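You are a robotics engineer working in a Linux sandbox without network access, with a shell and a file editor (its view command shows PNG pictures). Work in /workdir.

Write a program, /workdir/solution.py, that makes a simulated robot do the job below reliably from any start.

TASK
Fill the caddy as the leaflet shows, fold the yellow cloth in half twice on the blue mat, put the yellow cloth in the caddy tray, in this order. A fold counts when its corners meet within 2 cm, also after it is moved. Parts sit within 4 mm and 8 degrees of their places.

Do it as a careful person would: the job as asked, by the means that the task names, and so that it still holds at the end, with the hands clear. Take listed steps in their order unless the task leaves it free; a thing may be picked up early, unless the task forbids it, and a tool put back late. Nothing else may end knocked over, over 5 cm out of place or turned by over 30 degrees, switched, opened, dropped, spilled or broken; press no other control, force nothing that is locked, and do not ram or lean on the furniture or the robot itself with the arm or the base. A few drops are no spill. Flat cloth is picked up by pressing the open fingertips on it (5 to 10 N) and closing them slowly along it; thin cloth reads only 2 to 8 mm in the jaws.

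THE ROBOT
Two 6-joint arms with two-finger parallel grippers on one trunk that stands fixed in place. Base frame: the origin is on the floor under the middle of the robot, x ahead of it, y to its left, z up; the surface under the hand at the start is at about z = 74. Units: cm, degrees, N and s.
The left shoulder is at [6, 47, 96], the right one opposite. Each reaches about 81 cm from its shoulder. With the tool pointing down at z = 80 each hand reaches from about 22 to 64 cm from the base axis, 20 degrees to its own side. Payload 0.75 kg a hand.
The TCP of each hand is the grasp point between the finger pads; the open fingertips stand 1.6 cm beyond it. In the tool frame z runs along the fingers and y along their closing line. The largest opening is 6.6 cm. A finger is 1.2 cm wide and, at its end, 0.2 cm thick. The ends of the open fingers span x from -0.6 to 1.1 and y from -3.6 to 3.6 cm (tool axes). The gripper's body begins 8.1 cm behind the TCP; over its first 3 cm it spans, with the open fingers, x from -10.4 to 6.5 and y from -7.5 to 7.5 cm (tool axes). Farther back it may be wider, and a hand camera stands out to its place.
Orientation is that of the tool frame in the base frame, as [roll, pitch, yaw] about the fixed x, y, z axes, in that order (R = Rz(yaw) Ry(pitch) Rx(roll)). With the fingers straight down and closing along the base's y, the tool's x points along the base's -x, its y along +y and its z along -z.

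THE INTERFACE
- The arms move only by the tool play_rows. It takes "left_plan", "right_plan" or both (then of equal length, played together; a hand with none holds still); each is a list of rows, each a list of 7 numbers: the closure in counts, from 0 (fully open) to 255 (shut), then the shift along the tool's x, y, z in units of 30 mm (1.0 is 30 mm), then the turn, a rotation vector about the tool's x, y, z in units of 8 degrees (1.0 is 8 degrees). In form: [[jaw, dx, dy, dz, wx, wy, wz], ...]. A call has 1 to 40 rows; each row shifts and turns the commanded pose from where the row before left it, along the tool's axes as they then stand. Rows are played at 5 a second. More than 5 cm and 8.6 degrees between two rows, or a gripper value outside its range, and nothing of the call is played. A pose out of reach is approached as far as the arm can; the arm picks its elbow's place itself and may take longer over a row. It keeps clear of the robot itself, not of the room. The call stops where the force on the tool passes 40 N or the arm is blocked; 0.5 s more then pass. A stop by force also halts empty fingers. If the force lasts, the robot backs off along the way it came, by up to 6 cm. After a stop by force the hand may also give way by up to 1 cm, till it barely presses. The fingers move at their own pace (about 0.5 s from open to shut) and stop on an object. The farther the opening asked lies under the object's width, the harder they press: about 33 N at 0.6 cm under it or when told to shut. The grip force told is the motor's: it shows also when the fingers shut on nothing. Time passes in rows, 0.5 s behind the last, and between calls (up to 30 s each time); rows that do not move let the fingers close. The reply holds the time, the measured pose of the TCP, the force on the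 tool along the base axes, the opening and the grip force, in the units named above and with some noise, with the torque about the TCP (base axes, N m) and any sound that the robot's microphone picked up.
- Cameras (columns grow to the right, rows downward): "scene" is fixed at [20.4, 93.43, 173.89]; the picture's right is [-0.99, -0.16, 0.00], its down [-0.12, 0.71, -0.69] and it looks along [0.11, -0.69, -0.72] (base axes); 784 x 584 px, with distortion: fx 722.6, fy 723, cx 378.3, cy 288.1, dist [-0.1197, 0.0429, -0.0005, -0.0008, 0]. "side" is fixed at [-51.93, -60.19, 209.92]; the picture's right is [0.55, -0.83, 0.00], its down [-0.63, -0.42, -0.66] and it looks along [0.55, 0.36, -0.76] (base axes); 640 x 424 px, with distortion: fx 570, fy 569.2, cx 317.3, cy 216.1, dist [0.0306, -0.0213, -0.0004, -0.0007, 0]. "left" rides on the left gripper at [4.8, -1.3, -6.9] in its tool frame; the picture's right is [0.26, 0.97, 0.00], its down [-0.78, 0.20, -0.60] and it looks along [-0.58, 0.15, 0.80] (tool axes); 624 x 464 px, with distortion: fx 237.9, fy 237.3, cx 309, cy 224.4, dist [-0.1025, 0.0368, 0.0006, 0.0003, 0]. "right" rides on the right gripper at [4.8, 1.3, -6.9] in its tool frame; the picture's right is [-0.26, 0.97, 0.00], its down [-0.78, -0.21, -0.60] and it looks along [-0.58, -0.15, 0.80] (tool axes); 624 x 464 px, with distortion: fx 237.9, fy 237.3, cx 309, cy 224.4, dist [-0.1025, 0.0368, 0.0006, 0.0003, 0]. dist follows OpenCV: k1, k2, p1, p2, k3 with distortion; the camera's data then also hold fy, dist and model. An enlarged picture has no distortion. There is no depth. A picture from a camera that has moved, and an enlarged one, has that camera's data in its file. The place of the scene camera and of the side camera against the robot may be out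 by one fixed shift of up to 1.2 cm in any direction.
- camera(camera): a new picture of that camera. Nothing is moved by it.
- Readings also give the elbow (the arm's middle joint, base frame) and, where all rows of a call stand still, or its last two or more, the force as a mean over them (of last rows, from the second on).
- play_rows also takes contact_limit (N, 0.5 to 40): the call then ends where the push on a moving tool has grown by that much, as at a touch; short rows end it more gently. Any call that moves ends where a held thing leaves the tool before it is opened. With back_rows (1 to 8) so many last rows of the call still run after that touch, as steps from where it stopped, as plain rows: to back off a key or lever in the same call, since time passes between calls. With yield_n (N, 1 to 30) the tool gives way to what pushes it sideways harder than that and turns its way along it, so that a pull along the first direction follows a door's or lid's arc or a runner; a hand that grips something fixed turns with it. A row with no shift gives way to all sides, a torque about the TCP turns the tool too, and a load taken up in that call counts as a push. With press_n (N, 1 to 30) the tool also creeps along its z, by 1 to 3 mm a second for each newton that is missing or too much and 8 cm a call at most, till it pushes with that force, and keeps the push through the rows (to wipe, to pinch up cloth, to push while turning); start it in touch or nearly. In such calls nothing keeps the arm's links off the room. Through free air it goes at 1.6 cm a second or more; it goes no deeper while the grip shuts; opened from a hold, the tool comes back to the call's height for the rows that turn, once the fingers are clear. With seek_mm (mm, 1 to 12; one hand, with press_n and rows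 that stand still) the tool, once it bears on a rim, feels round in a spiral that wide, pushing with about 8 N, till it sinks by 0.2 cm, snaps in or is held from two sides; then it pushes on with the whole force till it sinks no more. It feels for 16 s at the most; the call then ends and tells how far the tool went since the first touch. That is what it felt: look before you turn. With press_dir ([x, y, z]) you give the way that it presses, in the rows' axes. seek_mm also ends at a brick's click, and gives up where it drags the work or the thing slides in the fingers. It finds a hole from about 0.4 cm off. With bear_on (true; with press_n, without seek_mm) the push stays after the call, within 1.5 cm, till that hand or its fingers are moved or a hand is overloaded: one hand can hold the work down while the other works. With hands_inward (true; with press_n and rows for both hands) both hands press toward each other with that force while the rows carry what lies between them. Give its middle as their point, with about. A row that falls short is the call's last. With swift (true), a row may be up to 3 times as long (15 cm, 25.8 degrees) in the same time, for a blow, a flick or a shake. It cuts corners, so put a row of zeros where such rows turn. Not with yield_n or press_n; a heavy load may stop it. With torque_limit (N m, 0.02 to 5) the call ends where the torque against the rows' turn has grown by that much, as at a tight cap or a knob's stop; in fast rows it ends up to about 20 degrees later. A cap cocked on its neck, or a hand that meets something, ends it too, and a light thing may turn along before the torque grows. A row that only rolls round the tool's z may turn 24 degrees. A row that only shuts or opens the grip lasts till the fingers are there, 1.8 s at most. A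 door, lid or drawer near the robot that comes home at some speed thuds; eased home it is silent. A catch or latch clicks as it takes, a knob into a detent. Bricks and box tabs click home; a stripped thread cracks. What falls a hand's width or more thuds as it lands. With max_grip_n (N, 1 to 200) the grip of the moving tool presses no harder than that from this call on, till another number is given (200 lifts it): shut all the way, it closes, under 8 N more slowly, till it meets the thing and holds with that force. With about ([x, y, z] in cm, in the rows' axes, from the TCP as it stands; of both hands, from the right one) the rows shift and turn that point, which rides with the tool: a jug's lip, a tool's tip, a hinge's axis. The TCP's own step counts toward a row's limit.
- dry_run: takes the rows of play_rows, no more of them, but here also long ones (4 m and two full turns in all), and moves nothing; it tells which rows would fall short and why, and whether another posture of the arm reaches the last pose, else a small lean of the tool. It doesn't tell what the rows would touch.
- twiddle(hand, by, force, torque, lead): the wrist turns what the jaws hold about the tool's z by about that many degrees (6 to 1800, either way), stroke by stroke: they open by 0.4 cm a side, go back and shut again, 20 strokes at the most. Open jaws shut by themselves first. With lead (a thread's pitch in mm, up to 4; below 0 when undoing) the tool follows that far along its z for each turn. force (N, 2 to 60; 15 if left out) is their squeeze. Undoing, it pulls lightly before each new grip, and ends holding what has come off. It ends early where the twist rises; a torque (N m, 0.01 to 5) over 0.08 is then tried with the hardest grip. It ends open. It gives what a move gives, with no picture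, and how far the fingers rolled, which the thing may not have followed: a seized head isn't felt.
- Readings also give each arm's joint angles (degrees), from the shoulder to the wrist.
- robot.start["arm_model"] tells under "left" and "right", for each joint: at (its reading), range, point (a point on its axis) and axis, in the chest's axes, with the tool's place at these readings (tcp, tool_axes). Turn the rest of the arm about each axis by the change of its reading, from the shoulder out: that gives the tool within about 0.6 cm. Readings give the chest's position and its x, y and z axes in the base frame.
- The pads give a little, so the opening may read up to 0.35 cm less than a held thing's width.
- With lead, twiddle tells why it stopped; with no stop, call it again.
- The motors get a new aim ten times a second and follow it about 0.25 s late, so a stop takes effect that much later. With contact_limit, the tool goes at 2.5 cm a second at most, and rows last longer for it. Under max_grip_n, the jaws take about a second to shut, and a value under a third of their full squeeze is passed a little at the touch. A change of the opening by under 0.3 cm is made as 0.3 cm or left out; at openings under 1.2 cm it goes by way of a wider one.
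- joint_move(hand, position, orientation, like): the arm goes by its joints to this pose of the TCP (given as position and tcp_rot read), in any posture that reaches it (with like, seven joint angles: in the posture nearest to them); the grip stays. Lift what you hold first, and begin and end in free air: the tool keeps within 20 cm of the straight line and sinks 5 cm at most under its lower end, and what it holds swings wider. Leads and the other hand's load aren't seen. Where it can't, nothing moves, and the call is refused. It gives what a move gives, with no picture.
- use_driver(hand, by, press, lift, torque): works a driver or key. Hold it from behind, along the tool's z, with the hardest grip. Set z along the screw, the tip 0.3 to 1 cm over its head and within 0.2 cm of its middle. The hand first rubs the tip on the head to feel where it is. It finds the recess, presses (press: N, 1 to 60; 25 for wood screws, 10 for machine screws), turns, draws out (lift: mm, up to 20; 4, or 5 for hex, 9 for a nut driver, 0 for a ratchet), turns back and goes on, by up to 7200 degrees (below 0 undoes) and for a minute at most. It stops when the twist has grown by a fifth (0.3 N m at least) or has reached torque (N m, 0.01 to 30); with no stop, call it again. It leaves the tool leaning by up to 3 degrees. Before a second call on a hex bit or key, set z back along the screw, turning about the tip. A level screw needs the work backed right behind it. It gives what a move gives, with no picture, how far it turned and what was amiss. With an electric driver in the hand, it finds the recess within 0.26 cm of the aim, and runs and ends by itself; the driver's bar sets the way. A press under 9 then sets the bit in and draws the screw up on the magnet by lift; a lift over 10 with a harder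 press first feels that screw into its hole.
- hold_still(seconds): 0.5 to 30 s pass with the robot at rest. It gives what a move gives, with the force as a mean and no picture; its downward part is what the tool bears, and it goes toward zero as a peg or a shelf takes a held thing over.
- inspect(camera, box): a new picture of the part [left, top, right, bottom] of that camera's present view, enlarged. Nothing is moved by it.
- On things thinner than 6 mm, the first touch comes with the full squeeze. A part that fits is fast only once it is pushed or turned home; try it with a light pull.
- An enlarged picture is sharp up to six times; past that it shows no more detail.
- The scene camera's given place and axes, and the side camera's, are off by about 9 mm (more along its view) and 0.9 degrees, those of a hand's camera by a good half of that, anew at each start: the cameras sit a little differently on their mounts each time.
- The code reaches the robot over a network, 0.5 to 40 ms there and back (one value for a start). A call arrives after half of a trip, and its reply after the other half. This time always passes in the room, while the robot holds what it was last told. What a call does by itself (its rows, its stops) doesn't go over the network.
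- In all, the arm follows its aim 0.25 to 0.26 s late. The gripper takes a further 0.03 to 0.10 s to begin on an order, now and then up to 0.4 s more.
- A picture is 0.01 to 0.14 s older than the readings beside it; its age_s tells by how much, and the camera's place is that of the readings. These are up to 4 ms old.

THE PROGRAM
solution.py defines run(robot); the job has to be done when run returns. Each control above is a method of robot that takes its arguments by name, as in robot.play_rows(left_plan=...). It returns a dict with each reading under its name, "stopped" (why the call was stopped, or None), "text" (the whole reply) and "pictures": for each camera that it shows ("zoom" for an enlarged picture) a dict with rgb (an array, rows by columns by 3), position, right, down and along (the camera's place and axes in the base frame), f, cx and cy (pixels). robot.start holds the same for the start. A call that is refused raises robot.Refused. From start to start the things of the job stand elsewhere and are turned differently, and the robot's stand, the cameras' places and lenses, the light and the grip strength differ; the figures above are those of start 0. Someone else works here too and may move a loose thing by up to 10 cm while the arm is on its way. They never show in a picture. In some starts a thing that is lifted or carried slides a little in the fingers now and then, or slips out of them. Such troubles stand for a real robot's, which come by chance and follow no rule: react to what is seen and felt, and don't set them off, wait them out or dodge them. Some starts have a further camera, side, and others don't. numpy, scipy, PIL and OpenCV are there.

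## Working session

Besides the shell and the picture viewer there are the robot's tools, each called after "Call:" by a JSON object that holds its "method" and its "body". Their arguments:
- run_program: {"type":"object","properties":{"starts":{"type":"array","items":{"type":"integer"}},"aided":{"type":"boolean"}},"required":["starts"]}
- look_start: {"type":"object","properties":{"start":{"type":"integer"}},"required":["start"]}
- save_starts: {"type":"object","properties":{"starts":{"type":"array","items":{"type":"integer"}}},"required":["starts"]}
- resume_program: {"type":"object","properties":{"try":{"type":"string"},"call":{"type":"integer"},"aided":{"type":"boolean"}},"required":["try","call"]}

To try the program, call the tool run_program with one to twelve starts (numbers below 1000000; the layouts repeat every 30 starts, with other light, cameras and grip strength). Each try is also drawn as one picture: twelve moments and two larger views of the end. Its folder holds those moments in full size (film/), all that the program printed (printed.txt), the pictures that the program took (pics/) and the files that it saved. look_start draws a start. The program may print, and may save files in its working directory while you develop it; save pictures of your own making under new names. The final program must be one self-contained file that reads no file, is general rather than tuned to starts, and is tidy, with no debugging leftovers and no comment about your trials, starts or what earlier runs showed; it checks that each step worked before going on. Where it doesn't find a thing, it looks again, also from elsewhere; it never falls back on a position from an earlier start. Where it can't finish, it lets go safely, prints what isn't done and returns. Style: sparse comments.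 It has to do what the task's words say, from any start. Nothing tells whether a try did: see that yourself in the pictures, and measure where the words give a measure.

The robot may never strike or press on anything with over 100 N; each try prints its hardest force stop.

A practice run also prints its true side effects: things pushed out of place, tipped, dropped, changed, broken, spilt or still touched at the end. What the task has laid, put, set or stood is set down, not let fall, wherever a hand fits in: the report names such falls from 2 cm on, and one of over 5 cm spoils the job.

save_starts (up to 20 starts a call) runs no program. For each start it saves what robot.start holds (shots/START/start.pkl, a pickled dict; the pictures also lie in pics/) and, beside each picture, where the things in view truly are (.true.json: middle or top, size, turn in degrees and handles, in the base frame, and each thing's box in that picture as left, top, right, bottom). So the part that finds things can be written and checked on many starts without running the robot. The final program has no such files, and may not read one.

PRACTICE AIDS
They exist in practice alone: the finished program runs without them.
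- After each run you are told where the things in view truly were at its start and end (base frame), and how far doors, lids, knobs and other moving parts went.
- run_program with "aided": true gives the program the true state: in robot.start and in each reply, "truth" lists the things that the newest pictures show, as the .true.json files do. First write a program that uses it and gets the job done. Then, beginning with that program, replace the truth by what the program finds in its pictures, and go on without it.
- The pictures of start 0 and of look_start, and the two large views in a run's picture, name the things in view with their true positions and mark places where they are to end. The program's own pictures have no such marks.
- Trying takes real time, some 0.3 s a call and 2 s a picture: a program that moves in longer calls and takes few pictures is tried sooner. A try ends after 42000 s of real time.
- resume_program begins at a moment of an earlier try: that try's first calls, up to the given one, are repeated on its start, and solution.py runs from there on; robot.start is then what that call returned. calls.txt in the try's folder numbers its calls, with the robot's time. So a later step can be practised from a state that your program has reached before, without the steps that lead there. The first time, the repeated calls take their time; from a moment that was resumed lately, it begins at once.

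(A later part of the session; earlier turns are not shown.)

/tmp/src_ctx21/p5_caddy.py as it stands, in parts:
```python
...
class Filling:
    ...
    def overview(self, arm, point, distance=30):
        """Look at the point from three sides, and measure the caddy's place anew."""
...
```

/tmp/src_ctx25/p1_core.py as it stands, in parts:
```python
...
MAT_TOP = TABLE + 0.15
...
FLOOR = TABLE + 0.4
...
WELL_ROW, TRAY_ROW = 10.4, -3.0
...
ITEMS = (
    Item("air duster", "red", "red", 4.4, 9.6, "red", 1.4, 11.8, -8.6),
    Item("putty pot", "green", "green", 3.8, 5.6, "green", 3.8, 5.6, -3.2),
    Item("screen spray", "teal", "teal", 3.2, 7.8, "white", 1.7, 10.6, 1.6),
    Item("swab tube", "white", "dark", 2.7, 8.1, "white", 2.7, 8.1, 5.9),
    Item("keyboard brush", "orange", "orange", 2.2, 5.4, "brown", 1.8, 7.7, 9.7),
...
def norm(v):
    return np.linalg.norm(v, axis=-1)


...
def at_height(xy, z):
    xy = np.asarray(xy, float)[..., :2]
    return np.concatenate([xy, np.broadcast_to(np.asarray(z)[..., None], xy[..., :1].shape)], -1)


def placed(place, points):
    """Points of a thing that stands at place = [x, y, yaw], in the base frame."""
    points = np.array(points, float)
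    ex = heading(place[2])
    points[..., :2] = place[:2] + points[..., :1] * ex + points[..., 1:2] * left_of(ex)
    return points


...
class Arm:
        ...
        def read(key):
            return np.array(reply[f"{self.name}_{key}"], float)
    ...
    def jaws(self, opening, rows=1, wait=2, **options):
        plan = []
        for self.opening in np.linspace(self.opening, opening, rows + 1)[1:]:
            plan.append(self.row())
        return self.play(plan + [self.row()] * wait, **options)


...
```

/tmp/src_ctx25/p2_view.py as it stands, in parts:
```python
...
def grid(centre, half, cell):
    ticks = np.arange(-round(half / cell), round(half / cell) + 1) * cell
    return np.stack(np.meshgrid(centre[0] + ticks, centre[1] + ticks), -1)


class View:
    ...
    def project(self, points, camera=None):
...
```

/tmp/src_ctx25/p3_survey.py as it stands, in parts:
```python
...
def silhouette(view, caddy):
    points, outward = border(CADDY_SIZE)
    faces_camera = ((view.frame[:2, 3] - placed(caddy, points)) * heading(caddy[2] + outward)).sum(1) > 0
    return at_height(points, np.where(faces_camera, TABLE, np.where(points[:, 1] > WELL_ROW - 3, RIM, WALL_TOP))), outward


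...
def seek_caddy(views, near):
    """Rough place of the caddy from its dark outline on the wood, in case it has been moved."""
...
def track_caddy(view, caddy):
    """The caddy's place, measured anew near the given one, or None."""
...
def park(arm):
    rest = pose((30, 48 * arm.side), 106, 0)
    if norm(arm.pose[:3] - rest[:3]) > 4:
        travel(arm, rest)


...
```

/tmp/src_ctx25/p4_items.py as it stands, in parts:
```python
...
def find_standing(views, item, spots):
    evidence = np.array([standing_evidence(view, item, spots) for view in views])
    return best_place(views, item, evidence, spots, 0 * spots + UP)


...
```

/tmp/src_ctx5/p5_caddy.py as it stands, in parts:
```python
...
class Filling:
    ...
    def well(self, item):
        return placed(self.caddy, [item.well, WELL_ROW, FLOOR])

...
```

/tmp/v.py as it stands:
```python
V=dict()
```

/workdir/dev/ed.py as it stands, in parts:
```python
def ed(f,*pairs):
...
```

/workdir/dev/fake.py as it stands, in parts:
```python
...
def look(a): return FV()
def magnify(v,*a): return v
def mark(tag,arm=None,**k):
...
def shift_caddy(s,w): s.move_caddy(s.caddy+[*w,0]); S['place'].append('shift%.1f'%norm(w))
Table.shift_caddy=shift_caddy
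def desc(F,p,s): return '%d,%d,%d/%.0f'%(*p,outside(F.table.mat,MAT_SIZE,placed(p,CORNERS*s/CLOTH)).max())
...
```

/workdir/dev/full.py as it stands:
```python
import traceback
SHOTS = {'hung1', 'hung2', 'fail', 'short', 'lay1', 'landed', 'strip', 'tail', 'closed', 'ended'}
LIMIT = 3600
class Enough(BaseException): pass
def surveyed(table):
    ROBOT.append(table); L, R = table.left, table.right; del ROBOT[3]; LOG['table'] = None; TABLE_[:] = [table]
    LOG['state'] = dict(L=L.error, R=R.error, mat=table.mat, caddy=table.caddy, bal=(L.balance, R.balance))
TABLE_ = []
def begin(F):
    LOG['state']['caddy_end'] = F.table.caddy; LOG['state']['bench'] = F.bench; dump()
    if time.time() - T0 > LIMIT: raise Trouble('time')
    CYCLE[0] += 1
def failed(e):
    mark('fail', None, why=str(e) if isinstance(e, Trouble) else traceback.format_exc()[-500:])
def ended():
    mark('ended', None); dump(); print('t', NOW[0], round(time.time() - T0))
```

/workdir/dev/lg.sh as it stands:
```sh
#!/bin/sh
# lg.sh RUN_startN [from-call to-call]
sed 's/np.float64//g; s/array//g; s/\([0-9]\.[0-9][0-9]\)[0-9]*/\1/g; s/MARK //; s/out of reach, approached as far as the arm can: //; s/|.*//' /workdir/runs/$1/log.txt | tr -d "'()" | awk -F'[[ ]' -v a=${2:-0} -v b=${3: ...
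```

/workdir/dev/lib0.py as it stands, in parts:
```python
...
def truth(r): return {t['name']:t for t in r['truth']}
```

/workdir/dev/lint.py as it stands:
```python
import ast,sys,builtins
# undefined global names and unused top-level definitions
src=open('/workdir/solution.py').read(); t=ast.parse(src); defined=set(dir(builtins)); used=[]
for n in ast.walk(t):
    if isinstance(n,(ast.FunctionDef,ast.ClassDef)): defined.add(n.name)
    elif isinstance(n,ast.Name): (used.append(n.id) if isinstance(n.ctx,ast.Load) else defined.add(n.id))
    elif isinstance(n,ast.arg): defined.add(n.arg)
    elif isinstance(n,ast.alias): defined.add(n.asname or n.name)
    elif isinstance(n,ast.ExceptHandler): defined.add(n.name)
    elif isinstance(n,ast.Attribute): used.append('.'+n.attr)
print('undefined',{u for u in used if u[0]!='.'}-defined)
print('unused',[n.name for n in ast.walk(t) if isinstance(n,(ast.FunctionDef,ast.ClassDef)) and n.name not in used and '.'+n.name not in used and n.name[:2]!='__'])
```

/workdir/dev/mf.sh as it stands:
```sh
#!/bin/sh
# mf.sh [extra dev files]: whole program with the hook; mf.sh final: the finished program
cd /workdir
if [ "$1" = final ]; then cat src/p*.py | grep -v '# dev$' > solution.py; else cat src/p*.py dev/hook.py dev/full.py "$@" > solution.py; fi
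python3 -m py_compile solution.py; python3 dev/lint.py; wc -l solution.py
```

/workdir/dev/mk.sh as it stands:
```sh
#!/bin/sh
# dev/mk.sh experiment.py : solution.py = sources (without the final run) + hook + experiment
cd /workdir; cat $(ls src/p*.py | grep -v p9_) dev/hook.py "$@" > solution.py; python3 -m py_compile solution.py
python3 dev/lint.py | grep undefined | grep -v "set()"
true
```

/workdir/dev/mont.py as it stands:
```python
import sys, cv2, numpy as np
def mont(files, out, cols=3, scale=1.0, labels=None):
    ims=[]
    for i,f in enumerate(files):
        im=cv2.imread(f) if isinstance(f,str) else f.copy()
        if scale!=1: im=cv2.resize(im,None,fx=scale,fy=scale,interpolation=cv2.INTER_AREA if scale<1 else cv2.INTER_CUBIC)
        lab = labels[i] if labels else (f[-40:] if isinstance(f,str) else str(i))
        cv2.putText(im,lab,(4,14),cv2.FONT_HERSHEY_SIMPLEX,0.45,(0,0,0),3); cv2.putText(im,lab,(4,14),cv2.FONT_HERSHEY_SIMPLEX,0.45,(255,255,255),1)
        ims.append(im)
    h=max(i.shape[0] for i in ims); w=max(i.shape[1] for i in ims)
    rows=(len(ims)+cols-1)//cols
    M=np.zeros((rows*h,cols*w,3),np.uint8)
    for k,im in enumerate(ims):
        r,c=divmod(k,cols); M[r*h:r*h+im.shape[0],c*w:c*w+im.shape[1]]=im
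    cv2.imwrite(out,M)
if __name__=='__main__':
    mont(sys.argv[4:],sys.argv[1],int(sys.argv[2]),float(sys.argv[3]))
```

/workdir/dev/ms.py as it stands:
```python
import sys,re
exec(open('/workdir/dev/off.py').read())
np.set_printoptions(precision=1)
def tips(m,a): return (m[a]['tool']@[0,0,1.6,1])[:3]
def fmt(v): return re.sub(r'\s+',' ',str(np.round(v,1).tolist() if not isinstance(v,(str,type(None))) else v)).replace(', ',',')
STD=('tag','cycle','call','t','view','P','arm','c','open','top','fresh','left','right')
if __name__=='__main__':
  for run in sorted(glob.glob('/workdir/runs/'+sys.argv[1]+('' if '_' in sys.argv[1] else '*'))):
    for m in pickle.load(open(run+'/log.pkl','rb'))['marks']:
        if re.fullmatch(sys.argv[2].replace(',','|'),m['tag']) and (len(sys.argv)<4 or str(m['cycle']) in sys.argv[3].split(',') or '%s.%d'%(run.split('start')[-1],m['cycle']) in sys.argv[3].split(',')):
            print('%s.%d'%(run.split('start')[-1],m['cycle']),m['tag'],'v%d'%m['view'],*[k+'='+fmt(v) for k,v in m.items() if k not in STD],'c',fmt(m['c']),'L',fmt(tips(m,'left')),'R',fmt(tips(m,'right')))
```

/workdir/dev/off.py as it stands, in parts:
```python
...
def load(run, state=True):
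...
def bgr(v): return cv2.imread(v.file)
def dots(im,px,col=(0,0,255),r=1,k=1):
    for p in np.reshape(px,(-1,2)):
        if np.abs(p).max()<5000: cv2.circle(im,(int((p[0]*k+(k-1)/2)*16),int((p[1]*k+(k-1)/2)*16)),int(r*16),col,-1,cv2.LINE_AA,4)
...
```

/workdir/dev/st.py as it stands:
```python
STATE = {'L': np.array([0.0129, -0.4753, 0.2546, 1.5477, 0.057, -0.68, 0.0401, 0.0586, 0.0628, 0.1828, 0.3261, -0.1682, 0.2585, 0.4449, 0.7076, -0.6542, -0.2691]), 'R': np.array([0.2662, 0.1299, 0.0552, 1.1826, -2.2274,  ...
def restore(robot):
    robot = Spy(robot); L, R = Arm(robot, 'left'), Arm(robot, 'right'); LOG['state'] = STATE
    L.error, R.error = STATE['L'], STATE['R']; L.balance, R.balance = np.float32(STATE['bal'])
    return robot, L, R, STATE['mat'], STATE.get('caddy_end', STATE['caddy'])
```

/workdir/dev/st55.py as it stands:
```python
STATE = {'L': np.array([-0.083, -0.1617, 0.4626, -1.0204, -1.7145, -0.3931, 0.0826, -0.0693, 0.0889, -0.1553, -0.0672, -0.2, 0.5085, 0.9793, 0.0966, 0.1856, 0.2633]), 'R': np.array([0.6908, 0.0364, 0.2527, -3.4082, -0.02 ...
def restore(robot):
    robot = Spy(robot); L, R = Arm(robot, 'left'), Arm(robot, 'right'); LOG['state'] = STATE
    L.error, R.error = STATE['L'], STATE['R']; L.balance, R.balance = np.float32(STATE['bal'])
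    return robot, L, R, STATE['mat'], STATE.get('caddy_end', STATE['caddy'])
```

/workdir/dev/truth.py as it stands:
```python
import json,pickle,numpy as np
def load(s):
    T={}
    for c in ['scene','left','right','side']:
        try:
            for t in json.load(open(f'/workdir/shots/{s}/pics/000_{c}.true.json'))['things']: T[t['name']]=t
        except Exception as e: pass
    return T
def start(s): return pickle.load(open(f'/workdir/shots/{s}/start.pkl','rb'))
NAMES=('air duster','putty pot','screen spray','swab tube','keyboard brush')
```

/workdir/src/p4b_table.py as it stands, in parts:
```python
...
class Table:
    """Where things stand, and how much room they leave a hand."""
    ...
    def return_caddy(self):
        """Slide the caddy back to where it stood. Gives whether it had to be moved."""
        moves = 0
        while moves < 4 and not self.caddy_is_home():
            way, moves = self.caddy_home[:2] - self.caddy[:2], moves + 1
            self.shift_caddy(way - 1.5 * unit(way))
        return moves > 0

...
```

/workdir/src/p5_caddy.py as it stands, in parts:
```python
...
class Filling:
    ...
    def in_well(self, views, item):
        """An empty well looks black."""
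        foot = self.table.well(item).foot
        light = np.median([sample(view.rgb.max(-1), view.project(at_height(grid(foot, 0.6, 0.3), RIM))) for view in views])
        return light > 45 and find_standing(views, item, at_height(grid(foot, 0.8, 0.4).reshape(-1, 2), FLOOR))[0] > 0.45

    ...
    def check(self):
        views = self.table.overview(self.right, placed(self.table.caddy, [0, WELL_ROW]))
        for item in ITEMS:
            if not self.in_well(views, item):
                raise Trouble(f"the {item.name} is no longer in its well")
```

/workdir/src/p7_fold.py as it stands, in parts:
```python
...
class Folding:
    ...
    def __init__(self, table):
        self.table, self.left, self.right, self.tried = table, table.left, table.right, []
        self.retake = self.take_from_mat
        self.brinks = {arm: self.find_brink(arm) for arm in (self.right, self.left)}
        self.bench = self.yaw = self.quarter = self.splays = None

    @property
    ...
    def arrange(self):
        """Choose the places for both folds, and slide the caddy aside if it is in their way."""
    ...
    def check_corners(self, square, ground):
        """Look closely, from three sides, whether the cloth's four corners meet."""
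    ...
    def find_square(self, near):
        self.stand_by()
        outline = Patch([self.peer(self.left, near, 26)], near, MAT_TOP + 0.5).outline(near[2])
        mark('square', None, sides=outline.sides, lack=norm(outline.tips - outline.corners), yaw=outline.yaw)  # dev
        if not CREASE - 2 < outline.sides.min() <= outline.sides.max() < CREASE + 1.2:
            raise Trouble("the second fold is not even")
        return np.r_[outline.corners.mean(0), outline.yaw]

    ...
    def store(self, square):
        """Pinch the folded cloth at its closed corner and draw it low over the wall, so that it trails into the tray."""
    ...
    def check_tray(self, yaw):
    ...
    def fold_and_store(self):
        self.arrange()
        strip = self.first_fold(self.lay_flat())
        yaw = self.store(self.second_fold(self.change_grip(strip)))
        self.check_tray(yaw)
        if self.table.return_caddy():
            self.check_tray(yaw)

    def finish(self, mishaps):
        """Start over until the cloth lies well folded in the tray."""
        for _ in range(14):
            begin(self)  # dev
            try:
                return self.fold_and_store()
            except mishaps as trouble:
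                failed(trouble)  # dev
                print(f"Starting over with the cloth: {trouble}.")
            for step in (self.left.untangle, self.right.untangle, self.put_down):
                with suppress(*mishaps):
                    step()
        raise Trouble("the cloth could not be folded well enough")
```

```bash
cd /workdir && python3 - <<'E'
import sys; sys.path.insert(0,'dev')
from ed import ed
ed('src/p7_fold.py',"        self.bench = self.yaw = self.quarter = self.splays = None\n","        self.arrange()\n",
"        self.arrange()\n        strip =","        strip =","self.right.untangle, self.put_down)","self.right.untangle, self.put_down, self.arrange)")
E
cat dev/v.sh dev/state.py; ls dev/st*.py | tail -3; tail -20 dev/resume*.py 2>/dev/null; dev/lg.sh 138_start132 | grep -E "down|square|FILLED|wall|brink"; python3 dev/state.py 138_start132 | cut -c1-150
```

```text
#!/bin/sh
# dev/v.sh experiment.py "k=v, ..."
cd /workdir; echo "V=dict($2)" > /tmp/v.py; dev/mk.sh ${3:-dev/st55.py} dev/rs.py dev/cy.py /tmp/v.py $1
import sys,pickle,glob,numpy as np
S=pickle.load(open(glob.glob('/workdir/runs/'+sys.argv[1])[0]+'/log.pkl','rb'))['state']
print('STATE = {'+', '.join('%r: np.array(%r)'%(k,np.asarray(v,float).round(4).tolist()) for k,v in S.items())+'}')
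print('''def restore(robot):
    robot = Spy(robot); L, R = Arm(robot, 'left'), Arm(robot, 'right'); LOG['state'] = STATE
    L.error, R.error = STATE['L'], STATE['R']; L.balance, R.balance = np.float32(STATE['bal'])
    return robot, L, R, STATE['mat'], STATE.get('caddy_end', STATE['caddy'])''')
dev/st37.py
dev/st55.py
dev/state.py
[50 89 174] wall 6.61 0.38 {gap: 0.38, way: [-4.44, -3.24], tool: [ 59.89, -23.06,  76.5 ,   0.  ,   0.  ,  12.48]}
[314 470 593] FILLED
[316 475 598] brink 6.61 6.55 {x: 0.44, step: np.float324.45}
[318 479 601] brink 6.61 6.55 {x: 0.14, step: np.float324.84}
[531 897 2060] down 0.25 0.23 {}
[536 909 2072] square 6.57 1.55 {sides: [14.75, 14.88, 14.37, 14.99], lack: [0.6 , 0.08, 0.2 , 0.08], yaw: 2.60}
[559 941 2119] square 6.61 6.57 {sides: [14.8 , 14.85, 14.31, 14.84], lack: [0.47, 0.05, 0.26, 0.15], yaw: 8.88e-16}
[582 977 2193] square 6.61 6.57 {sides: [14.86, 14.73, 14.48, 14.67], lack: [0.38, 0.31, 0.11, 0.05], yaw: 261.86}
STATE = {'L': np.array([0.0197, -0.0421, -0.229, -2.3524, -3.3332, 1.4323, -0.0716, 0.0946, 0.0654, 0.1142, 0.1523, 0.0669, 0.0138, -0.0934, -0.2879, 
def restore(robot):
    robot = Spy(robot); L, R = Arm(robot, 'left'), Arm(robot, 'right'); LOG['state'] = STATE
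    L.error, R.error = STATE['L'], STATE['R']; L.balance, R.balance = np.float32(STATE['bal'])
    return robot, L, R, STATE['mat'], STATE.get('caddy_end', STATE['caddy'])
```

```bash
cd /workdir && cat dev/rs.py; python3 dev/state.py 138_start132 > /tmp/st.py; python3 - <<'E'
import pickle
D=pickle.load(open('/workdir/runs/138_start132/log.pkl','rb')); m=[m for m in D['marks'] if m['tag']=='square'][0]; print(m['c'],D['state']['caddy'],D['state']['caddy_end'])
E
```

```text
import traceback
def setup(robot):
    robot, L, R, mat, caddy = restore(robot); ROBOT[:] = robot, L, R
    T = Table.__new__(Table); T.left, T.right, T.mat, T.caddy, T.places = L, R, mat, caddy, {}
    T.places = {i: T.well(i) for i in ITEMS}; T.caddy_home = caddy
    for a in (L, R): a.opening = 0.0 if a.gap < 1 else float(a.gap)
    return Folding(T), L, R
def run(robot):
    try: go(*setup(robot))
    except Trouble as e: print(e)
    except Exception: print(traceback.format_exc()[-500:])
    finally: dump(); print('t', NOW[0], round(time.time() - T0))
[[36.8  2.8 74.3]
 [37.7  2.4 74.8]
 [37.   2.5 74.7]
 [36.6  3.  74.4]] [ 62.24778874 -10.55892428 -77.51863329] [ 57.11065921 -14.40352118 -79.70232892]
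```

```bash
cd /workdir && cat > dev/z1.py <<'E'
def go(F, L, R):
    F.table.caddy_home = STATE['caddy']
    sq = F.find_square(np.array([44, 10, 2.6])); F.check_corners(sq, MAT_TOP)
    yaw = F.store(sq)
    for k in 0, 1:
        try: F.check_tray(yaw)
        except Trouble as e: print(e)
        print(F.table.return_caddy())
    Filling(F.table).check(); print(F.table.caddy - STATE['caddy'])
    for a in (L, R): a.jaws(6.6); park(a)
E
dev/v.sh dev/z1.py "" /tmp/st.py
```

```text
undefined {'failed', 'begin'}
```

Call:
{"method": "resume_program", "body": {"try": "138_start132", "call": 536, "aided": true}}

```text
start 132: the program ran to its end; ended at 1065 s after 95 calls; force stops 0; side effects: none; picture: runs/139_start132/film.png
truly, at the start (base frame, cm): air duster middle [40.7, -8.3, 79.9], turned -96.0 degrees; putty pot middle [39.6, -19.7, 76.8], turned -145.0 degrees; screen spray middle [46.5, -19.8, 79.3], turned -94.0 degrees; swab tube middle [37.3, -2.0, 78.0], turned -70.0 degrees; keyboard brush middle [49.3, -29.1, 77.8], turned 115.0 degrees; yellow cloth middle [55.2, 19.9, 76.4], its own corners [[45.2, 19.6, 75.2], [50.9, 16.1, 74.3], [63.8, 16.0, 74.4], [54.2, 28.5, 74.3]], 22% lying open; blue mat top [48.9, 23.2, 74.2], turned -77.0 degrees; caddy tray top [58.9, -10.4, 74.4], turned -77.0 degrees; caddy middle [61.8, -9.8, 75.5], turned -77.0 degrees
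truly, at the end (base frame, cm): air duster middle [69.2, -0.6, 80.3], turned -92.0 degrees; putty pot middle [70.1, -5.8, 77.2], turned -116.0 degrees; screen spray middle [71.0, -10.6, 79.7], turned -45.0 degrees; swab tube middle [71.9, -14.8, 78.4], turned -46.0 degrees; keyboard brush middle [72.5, -18.6, 78.2], turned -114.0 degrees; yellow cloth middle [57.8, -13.1, 75.0], its own corners [[53.3, -4.1, 74.5], [53.1, -5.2, 75.0], [53.4, -4.4, 74.9], [53.5, -4.0, 74.6]], 26% lying open; caddy tray top [57.6, -11.6, 74.4], turned -79.0 degrees; caddy middle [60.5, -11.0, 75.5], turned -79.0 degrees; fan carton middle [35.9, 54.5, 75.2], turned -70.0 degrees; white spares box right front ear middle [29.4, 61.9, 74.1], turned to -0.0 degrees (shut 90.0, open 0.0); leaflet middle [88.6, 3.7, 87.3], turned -67.0 degrees; white spares box right side middle [38.9, 64.2, 74.1], turned to 0.0 degrees (shut 90.0, open 0.0); paste carton middle [47.5, 57.8, 75.1], turned 7.0 degrees; white spares box inner wall middle [22.0, 72.8, 74.1], turned to 0.0 degrees (shut 90.0, open 0.0); white spares box wall top middle [24.4, 73.4, 74.1], turned to -0.0 degrees (shut 90.0, open 0.0); white spares box front wall middle [26.8, 74.0, 74.1], turned to -0.0 degrees (shut 90.0, open 0.0)
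truly, parts that move: white spares box right front ear turns from 90 (shut) to 0 (open) degrees: -0 at the start, -0 to -0 on the way, -0 at the end; white spares box right side turns from 90 (shut) to 0 (open) degrees: 0 at the start, 0 to 0 on the way, 0 at the end; white spares box right back ear turns from 90 (shut) to 0 (open) degrees: 0 at the start, 0 to 0 on the way, 0 at the end; white spares box right lid wing turns from 90 (shut) to 0 (open) degrees: 0 at the start, 0 to 0 on the way, 0 at the end; white spares box wall top turns from 90 (shut) to 0 (open) degrees: -0 at the start, -0 to -0 on the way, -0 at the end; white spares box inner wall turns from 90 (shut) to 0 (open) degrees: 0 at the start, 0 to 0 on the way, 0 at the end; white spares box front wall turns from 90 (shut) to 0 (open) degrees: -0 at the start, -0 to -0 on the way, -0 at the end; white spares box back wall turns from 90 (shut) to 0 (open) degrees: -0 at the start, -0 to -0 on the way, -0 at the end
True
False
the air duster is no longer in its well
t 1064.6 1993
```

```bash
cd /workdir; dev/lg.sh $(ls runs | tail -1); python3 dev/cc.py 139
```

```text
[3 915 1722] brink 6.57 6.57 {x: 0.39, step: np.float325.62}
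[5 919 1726] brink 6.57 6.57 {x: 0.25, step: np.float324.96}
[9 925 1731] square 6.57 6.57 {sides: [14.76, 14.82, 14.4 , 15.07], lack: [0.71, 0.09, 0.22, 0.11], yaw: 2.52}
[15 935 1738] close 6.57 6.57 {hand: right, corner: [37.17,  1.89, 74.65], yaw: 2.52, spread: 1.42}
[18 937 1741] close 6.57 6.57 {hand: right, corner: [37.17,  1.89, 74.65], yaw: 2.52, spread: 1.25}
[21 940 1743] close 6.57 6.57 {hand: right, corner: [37.17,  1.89, 74.65], yaw: 2.52, spread: 1.48}
[32 962 1814] square 6.57 6.57 {sides: [14.93, 14.79, 14.5 , 14.76], lack: [0.59, 0.37, 0.1 , 0.03], yaw: 262.40}
[38 974 1831] pressed 6.57 5.99 {aim: [[45.24,  4.07]]}
[40 983 1883] pinched 6.57 0.38 {opening: 6, gap: [3.8]}
[42 989 1904] drawn 6.57 0.38 {gap: 3.8}
[46 996 1922] stored 6.57 6.59 {over: -0.36, area: 213.03, sides: [14.79, 14.28, 14.18, 14.75], lack: [0.95, 0.39, 0.16, 0.39], yaw: -25.67, mid: [1.48, 0.26]}
[52 1004 1929] close 6.57 6.59 {hand: left, corner: [49.51, -7.24, 74.9 ], yaw: -105.37, spread: 1.52}
[55 1007 1932] close 6.57 6.59 {hand: left, corner: [49.51, -7.24, 74.9 ], yaw: -105.37, spread: 1.32}
[58 1009 1935] close 6.57 6.59 {hand: left, corner: [49.51, -7.24, 74.9 ], yaw: -105.37, spread: 1.35}
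[64 1022 1946] wall 6.57 0.38 {gap: 0.38, way: [3.94, 2.95], tool: [ 45.65, -24.62,  76.5 ,   0.  ,   0.  , 100.3 ]}
[73 1036 1965] overview 6.57 6.59 {fits: 3, moved: [ 3.88,  2.62, -0.14]}
[75 1039 1968] stored 6.57 6.59 {over: -0.43, area: 212.26, sides: [14.71, 14.32, 14.25, 14.57], lack: [0.73, 0.41, 0.25, 0.23], yaw: -25.41, mid: [1.49, 0.18]}
[81 1046 1975] close 6.57 6.59 {hand: left, corner: [53.27, -4.67, 74.9 ], yaw: -105.25, spread: 1.62}
[84 1049 1978] close 6.57 6.59 {hand: left, corner: [53.27, -4.67, 74.9 ], yaw: -105.25, spread: 1.39}
[87 1051 1981] close 6.57 6.59 {hand: left, corner: [53.27, -4.67, 74.9 ], yaw: -105.25, spread: 1.50}
[95 1065 1992] overview 6.57 6.59 {fits: 3, moved: [ 2.34,  0.43, -0.01]}
132.0  Q1.3 Q1.3 T1.4 T1.3
```

```bash
cd /workdir && sed -n '1,/^def within_reach/p' src/p3_survey.py | sed -n '1,400p' | awk '/^class Survey/{skip=1} /^def /{skip=0} !skip' ; python3 - <<'E'
import pickle
D=pickle.load(open('/workdir/runs/139_start132/log.pkl','rb')); print([m['view'] for m in D['marks'] if m['tag']=='overview'])
E
```

```text
# ---------------------------------------------------------------- mat, caddy and calibration

Marks = namedtuple("Marks", "view thing points rays normals")


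def balance_colours(views):
    """Take the camera's colour cast from the way it shows the mat."""
    blues = np.concatenate([view.raw[view.mask("blue")] for view in views])
    if len(blues) > 8000:
        views[0].arm.balance = MAT_COLOUR / np.median(blues, 0)


def find_rectangle(views, colour, size, yaws, near=(50, 0), span=75):
    """Rough place of the rectangle of this size that has this colour inside and wood around it."""
    votes = [(view, 1.0 * view.mask(colour) - view.mask("wood")) for view in views]
    best = size.prod() / 3, None
    for yaw in yaws:
        spots = placed(np.r_[near, yaw], grid((0, 0), span, 1.0))
        vote = np.clip(sum(sample(m, v.project(at_height(spots, TABLE))) for v, m in votes), -1, 1)
        inner, outer = (cv2.boxFilter(vote, -1, tuple(int(s) + band for s in size), normalize=False)
                        for band in (0, 6))
        score = 2 * inner - outer
        if score.max() > best[0]:
            best = score.max(), np.r_[spots.reshape(-1, 2)[score.argmax()], yaw]
    return best[1]


def border(size):
    """Points round a rectangle, with their outward directions."""
    corners = size / 2 * [[-1, -1], [1, -1], [1, 1], [-1, 1]]
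    sides = [np.linspace(a, b, 42)[1:-1] for a, b in zip(corners, np.roll(corners, -1, 0))]
    return np.concatenate(sides), np.repeat([-90, 0, 90, 180], 40)


def edge_marks(view, thing, colour, place, points, outward, span):
    """Where the colour gives way to wood, sought within span pixels of these points."""
    outward, expected = heading(place[2] + outward), placed(place, points)
    pixels = view.project(expected)
    normals = unit(left_of(view.project(expected + 0.01 * at_height(left_of(outward), 0)) - pixels))
    steps = np.arange(-span - 5, span + 5.1, 0.5)
    lines = pixels[:, None] + steps[:, None] * normals[:, None]
    inside, wood = (np.roll(ndimage.uniform_filter1d(sample(view.mask(name), lines), 5), shift, 1)
                    for name, shift in ((colour, 7), ("wood", -7)))
    between = (inside * wood > 0.9) & (np.abs(steps) <= span)
    rise = np.maximum(np.gradient(sample(view.tint("orange"), lines), axis=1), 1e-3)
    peak = steps[(rise * between).argmax(1)]
    offset = np.average(steps + 0 * rise, 1, rise ** 2 * (np.abs(steps - peak[:, None]) <= 2.5))
    found = between.any(1)
    return Marks(view, thing, points[found], view.rays(pixels + offset[:, None] * normals)[found], normals[found])


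def mat_marks(view, mat, span):
    points, outward = border(MAT_SIZE)
    return edge_marks(view, "mat", "blue", mat, at_height(points, MAT_TOP), outward, span)


def silhouette(view, caddy):
    points, outward = border(CADDY_SIZE)
    faces_camera = ((view.frame[:2, 3] - placed(caddy, points)) * heading(caddy[2] + outward)).sum(1) > 0
    return at_height(points, np.where(faces_camera, TABLE, np.where(points[:, 1] > WELL_ROW - 3, RIM, WALL_TOP))), outward


def wall_marks(view, caddy, span):
    return edge_marks(view, "caddy", "dark", caddy, *silhouette(view, caddy), span)


def ring(item, count=16):
    return at_height([item.well, WELL_ROW] + (item.width / 2 + 0.3) * heading(np.arange(count) * 360 / count), RIM)


def find_caddy(view):
    """Rough place of the caddy from the row of coloured rims round its wells, or None."""
    cell = 0.2
    spots = grid(view.on_level(view.size * [0.5, 0.25], RIM), 36, cell)
    pixels, answers = view.project(at_height(spots, RIM)), []
    for item in ITEMS:
        tint = sample(view.tint(item.colour), pixels)
        offsets = np.round((ring(item)[:, :2] - [item.well, WELL_ROW]) / cell).astype(int)
        around = np.sort([np.roll(tint, -o[::-1], (0, 1)) for o in offsets], 0)[3]
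        answer = np.clip((around - cv2.dilate(tint, disc(item.width / 4 / cell)) - 4) / 20, 0, 1)
        answers.append(cv2.GaussianBlur(cv2.dilate(answer, disc(3)), (0, 0), 1.5))
    best = 2.3, None
    for yaw in np.arange(-180, 0, 1.5):
        offsets = placed(np.array([0, 0, yaw]), [[item.well, 0] for item in ITEMS]) / cell
        score = sum(np.roll(a, -np.round(o[::-1]).astype(int), (0, 1)) for a, o in zip(answers, offsets))
        if score.max() > best[0]:
            best = score.max(), np.r_[spots.reshape(-1, 2)[score.argmax()] - WELL_ROW * heading(yaw + 90), yaw]
    if best[1] is None or len(rim_marks(view, best[1], 12).points) < 2 * 4:
        return None
    return best[1]


def rim_marks(view, caddy, span, items=ITEMS):
    """Middles of the rims that show whole, sought within span pixels of where they are expected."""
    points, found = [], []
    shifts = grid((0, 0), span, span / 24).reshape(-1, 1, 2)
    for item in items:
        outline = view.project(placed(caddy, ring(item, 24)))
        if not view.shows(outline).all() or np.linalg.eigvalsh(np.cov(outline.T))[0] < 6:
            continue
        tint = view.tint(item.colour)
        hole = sample(tint, 0.4 * outline + 0.6 * outline.mean(0) + shifts).mean(1, keepdims=True)
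        contrast = sample(tint, outline + shifts) - hole
        score = np.sqrt(np.maximum(contrast, 0)).mean(1)
        best = contrast[score.argmax()]
        if best.min() > max(6, 0.3 * np.median(best)):
            shift = np.average(shifts[:, 0], 0, np.maximum(score - 0.9 * score.max(), 0))
            if np.abs(shift).max() < 0.85 * span:
                points.append([item.well, WELL_ROW, RIM])
                found.append(view.project(placed(caddy, points[-1])) + shift)
    points, found = np.reshape(points, (-1, 3)), np.reshape(found, (-1, 2))
    return Marks(view, "caddy", points.repeat(2, 0), view.rays(found).repeat(2, 0),
                 np.tile(2.5 * np.eye(2), (len(points), 1)))


def mark_misfit(points, cameras, rays, normals):
    """Distance of the marks from where they were seen, in units of about a pixel."""
    local = np.einsum("ni,nij->nj", points - cameras[:, :3, 3], cameras[:, :3, :3])
    return 240 * ((local[:, :2] / local[:, 2:] - rays[:, :2]) * normals).sum(1)


def seek_caddy(views, near):
    """Rough place of the caddy from its dark outline on the wood, in case it has been moved."""
    spots, yaws = at_height(grid(near, 13, 1.0).reshape(-1, 1, 2), 0), near[2] + np.arange(-28, 29, 2)
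    scores = np.zeros((len(yaws), len(spots)))
    for view, (row, yaw) in product(views, enumerate(yaws)):
        points, outward = silhouette(view, near)
        gap = at_height(heading(outward), 0)
        dark, wood = (sample(view.mask(colour), view.project(spots + placed(np.array([0, 0, yaw]), line[::3])))
                      for colour, line in (("dark", points - gap), ("wood", points + gap)))
        scores[row] += (dark * wood).sum(1)
    rows, columns = np.nonzero(scores >= 0.9 * scores.max())
    return at_height(spots[columns, 0], yaws[rows]).mean(0)


def track_caddy(view, caddy):
    """The caddy's place, measured anew near the given one, or None."""
    camera = view.frame
    for span in (12, 4):
        marks = wall_marks(view, caddy, span), rim_marks(view, caddy, span)
        points, rays, normals = (np.concatenate(part) for part in list(zip(*marks))[2:])
        if len(points) < 25:
            return None

        def misfit(place):
            return mark_misfit(placed(place, points), camera[None].repeat(len(points), 0), rays, normals)

        caddy, covariance = robust_fit(misfit, caddy, caddy, (1, 1, 3), 0.4)
    return caddy if np.median(np.abs(misfit(caddy))) < 1 and np.trace(covariance) < 0.1 else None


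def within_reach(arm, tool):
[21, 31]
```

```bash
cd /workdir && cat > /tmp/a.py <<'E'
exec(open('/workdir/dev/off.py').read())
D=load('139_start132'); c=np.array([60.99,-11.78,-79.84]); vs=[D['view'](i) for i in (29,30,31)]
r=seek_caddy(vs,c); print(r); ims=[]
for v in vs:
    f=track_caddy(v,r); print(f); im=bgr(v)
    dots(im,v.project(placed(c,silhouette(v,c)[0])),(0,255,0)); dots(im,v.project(placed(f,silhouette(v,f)[0])),(0,0,255)); ims.append(im)
mont(ims,'/workdir/view/a.png',2,1,list('abc'))
E
python3 /tmp/a.py
```

```text
[ 62.49 -11.68 -79.84]
[ 62.03 -11.56 -79.81]
[ 63.57 -11.32 -79.88]
[ 63.34 -11.35 -79.85]
```

View /workdir/view/a.png

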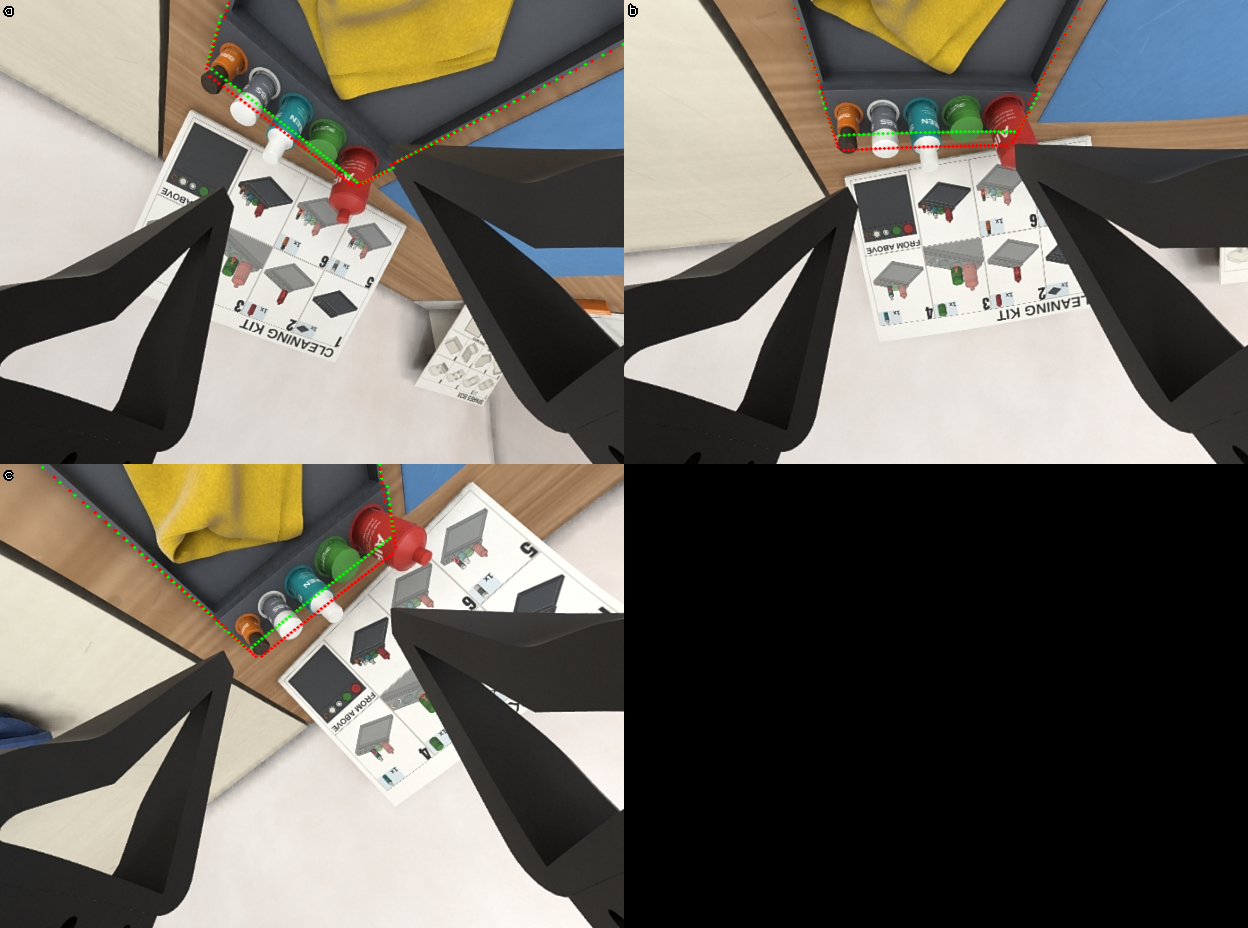

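```bash
cd /workdir && python3 - <<'E'
import sys; sys.path.insert(0,'dev')
from ed import ed
ed('src/p3_survey.py',"""    rows, columns = np.nonzero(scores >= 0.9 * scores.max())
""","""    if scores.flat[scores.size // 2] >= 0.85 * scores.max():
        return near
    rows, columns = np.nonzero(scores >= 0.9 * scores.max())
""")
E
python3 /tmp/a.py; cat > dev/ov.py <<'E'
exec(open('/workdir/dev/off.py').read())
E=[]
for r in sys.argv[1:]:
  for run in sorted(glob.glob('/workdir/runs/%s_start*'%r)):
    D=load(run.split('/')[-1]); c=np.array(D['state']['caddy']); out=[]; bias=None
    for m in D['marks']:
        if m['tag']=='overview':
            vs=[D['view'](m['view']-k) for k in (2,1,0)]; t=[v.truth['caddy'] for v in vs if 'caddy' in v.truth]
            rough=seek_caddy(vs,c); fits=[f for v in vs if (f:=track_caddy(v,rough)) is not None]; new=np.median(fits,0) if fits else c
            c=c+m['moved']
            if t:
                t=np.r_[t[0]['centre'][:2],t[0]['yaw']]; out.append((c-t,new-t))
    o=np.array(out); o-=np.median(o[:,0],0); e=norm(o[...,:2]); print(run.split('/')[-1],len(e),e.max(0),e.mean(0))
E
time python3 dev/ov.py 138
```

```text
[ 62.49 -11.68 -79.84]
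[ 62.03 -11.56 -79.81]
[ 63.57 -11.32 -79.88]
[ 63.34 -11.35 -79.85]
138_start131 11 [0.08 0.08] [0.04 0.04]
138_start132 14 [0.09 0.09] [0.05 0.05]
138_start135 10 [0.18 0.18] [0.1 0.1]
138_start139 11 [0.09 0.09] [0.05 0.05]
138_start140 10 [0.06 0.06] [0.03 0.03]
138_start141 12 [0.11 0.11] [0.05 0.05]
138_start148 11 [0.07 0.07] [0.04 0.04]
138_start149 10 [0.08 0.07] [0.05 0.05]
138_start150 10 [0.09 0.09] [0.03 0.03]
138_start154 12 [0.13 0.13] [0.06 0.06]
138_start158 12 [0.07 0.07] [0.04 0.04]
138_start173 8 [0.08 0.08] [0.06 0.06]
real	1m24.926s
user	1m24.606s
sys	0m0.349s
```

```bash
cd /workdir && python3 - <<'E'
import sys; sys.path.insert(0,'dev')
from ed import ed
ed('src/p3_survey.py',"""    if scores.flat[scores.size // 2] >= 0.85 * scores.max():
        return near
""","")
ed('src/p5_caddy.py',"self.table.overview(self.right, placed(self.table.caddy, [0, WELL_ROW]))","self.table.overview(self.right, self.table.caddy[:2])")
E
cat > /tmp/a.py <<'E'
exec(open('/workdir/dev/off.py').read())
D=load('139_start132'); c=np.array([60.99,-11.78,-79.84]); vs=[D['view'](i) for i in (19,20,21)]
T=Table.__new__(Table); T.caddy=c; T.left=T.right=None; T.places={}; F=Filling(T)
print([F.in_well(vs,i) for i in ITEMS],[find_standing(vs,i,at_height(grid(T.well(i).foot, 0.8, 0.4).reshape(-1, 2), FLOOR))[0] for i in ITEMS])
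E
python3 /tmp/a.py; sed -i 's/^def magnify(v,\*a): return v/def magnify(v,*a): return v\ndef corner_spread(*a): return 1/' dev/fake.py; tail -12 dev/fake.py; timeout 500 python3 dev/fake.py 1 6 10 19 2>&1 | cut -c1-400
```

```text
[np.True_, np.True_, np.True_, np.True_, np.True_] [np.float64(1.0), np.float64(1.0), np.float64(0.6510306596755981), np.float64(1.0), np.float64(0.8922454118728638)]
Folding.find_brink=lambda s,a:0
mh=Folding.measure_hang; Folding.measure_hang=lambda s,h: 0*mh(s,h)+26
exec([l for l in open('/workdir/dev/cy.py') if l.startswith('CHOICES')][0]); P.update({k:v[0] for k,v in CHOICES.items()}); import os; exec('P.update(%s)'%os.environ.get('PV','')); P.update(even=9,blunt=99,square=99)
if __name__=='__main__':
  for n in map(int,sys.argv[1:]) if len(sys.argv)>1 else range(30):
    S.update(log={},place=[],tag='flip',err=np.zeros(3)); F,L,R=layout(n); S['F']=F; why=''
    try:
        rect(F.bench,CLOTH,CLOTH); S['place']+=[desc(F,F.bench,CLOTH),desc(F,F.quarter,CREASE)]; S['ys']=-12.7,16.7
        p=F.find_cloth(F.at(11,14)[:2]); S['log']={}; F.take_hem(p.outline(F.yaw)); F.unfold=lambda *a:()
        F.fold_and_store()
    except Trouble as e: why='!%s %s'%(S['tag'],e)
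    print(n,*S['place'],*['%s:%s%.1f'%(t,k,v) for t,d in S['log'].items() for k,v in d.items() if v<0],why,flush=True)
Traceback (most recent call last):
  File "/workdir/dev/fake.py", line 62, in <module>
    F.fold_and_store()
    ~~~~~~~~~~~~~~~~^^
  File "<string>", line 2167, in fold_and_store
  File "<string>", line 933, in return_caddy
  File "<string>", line 928, in caddy_is_home
AttributeError: 'Table' object has no attribute 'caddy_home'. Did you mean: 'caddy_is_home'?
```

```bash
cd /workdir && sed -i 's/^Table.shift_caddy=shift_caddy/Table.shift_caddy=shift_caddy; Table.return_caddy=lambda s:0/' dev/fake.py && dev/mf.sh && tail -45 solution.py | head -5; grep -n "def run" solution.py
```

```text
undefined set()
unused ['run', 'shot', 'zoom', 'Enough']
2281 solution.py
                    reply=dict(LAST, truth=r.get('truth'))))
            return r
        return f
def shot(robot, tag, cam='scene'):
    robot.camera(camera=cam); t = TRUTH['yellow cloth']; LOG['views'][-1]['tag'] = tag
2187:def run(robot):
```

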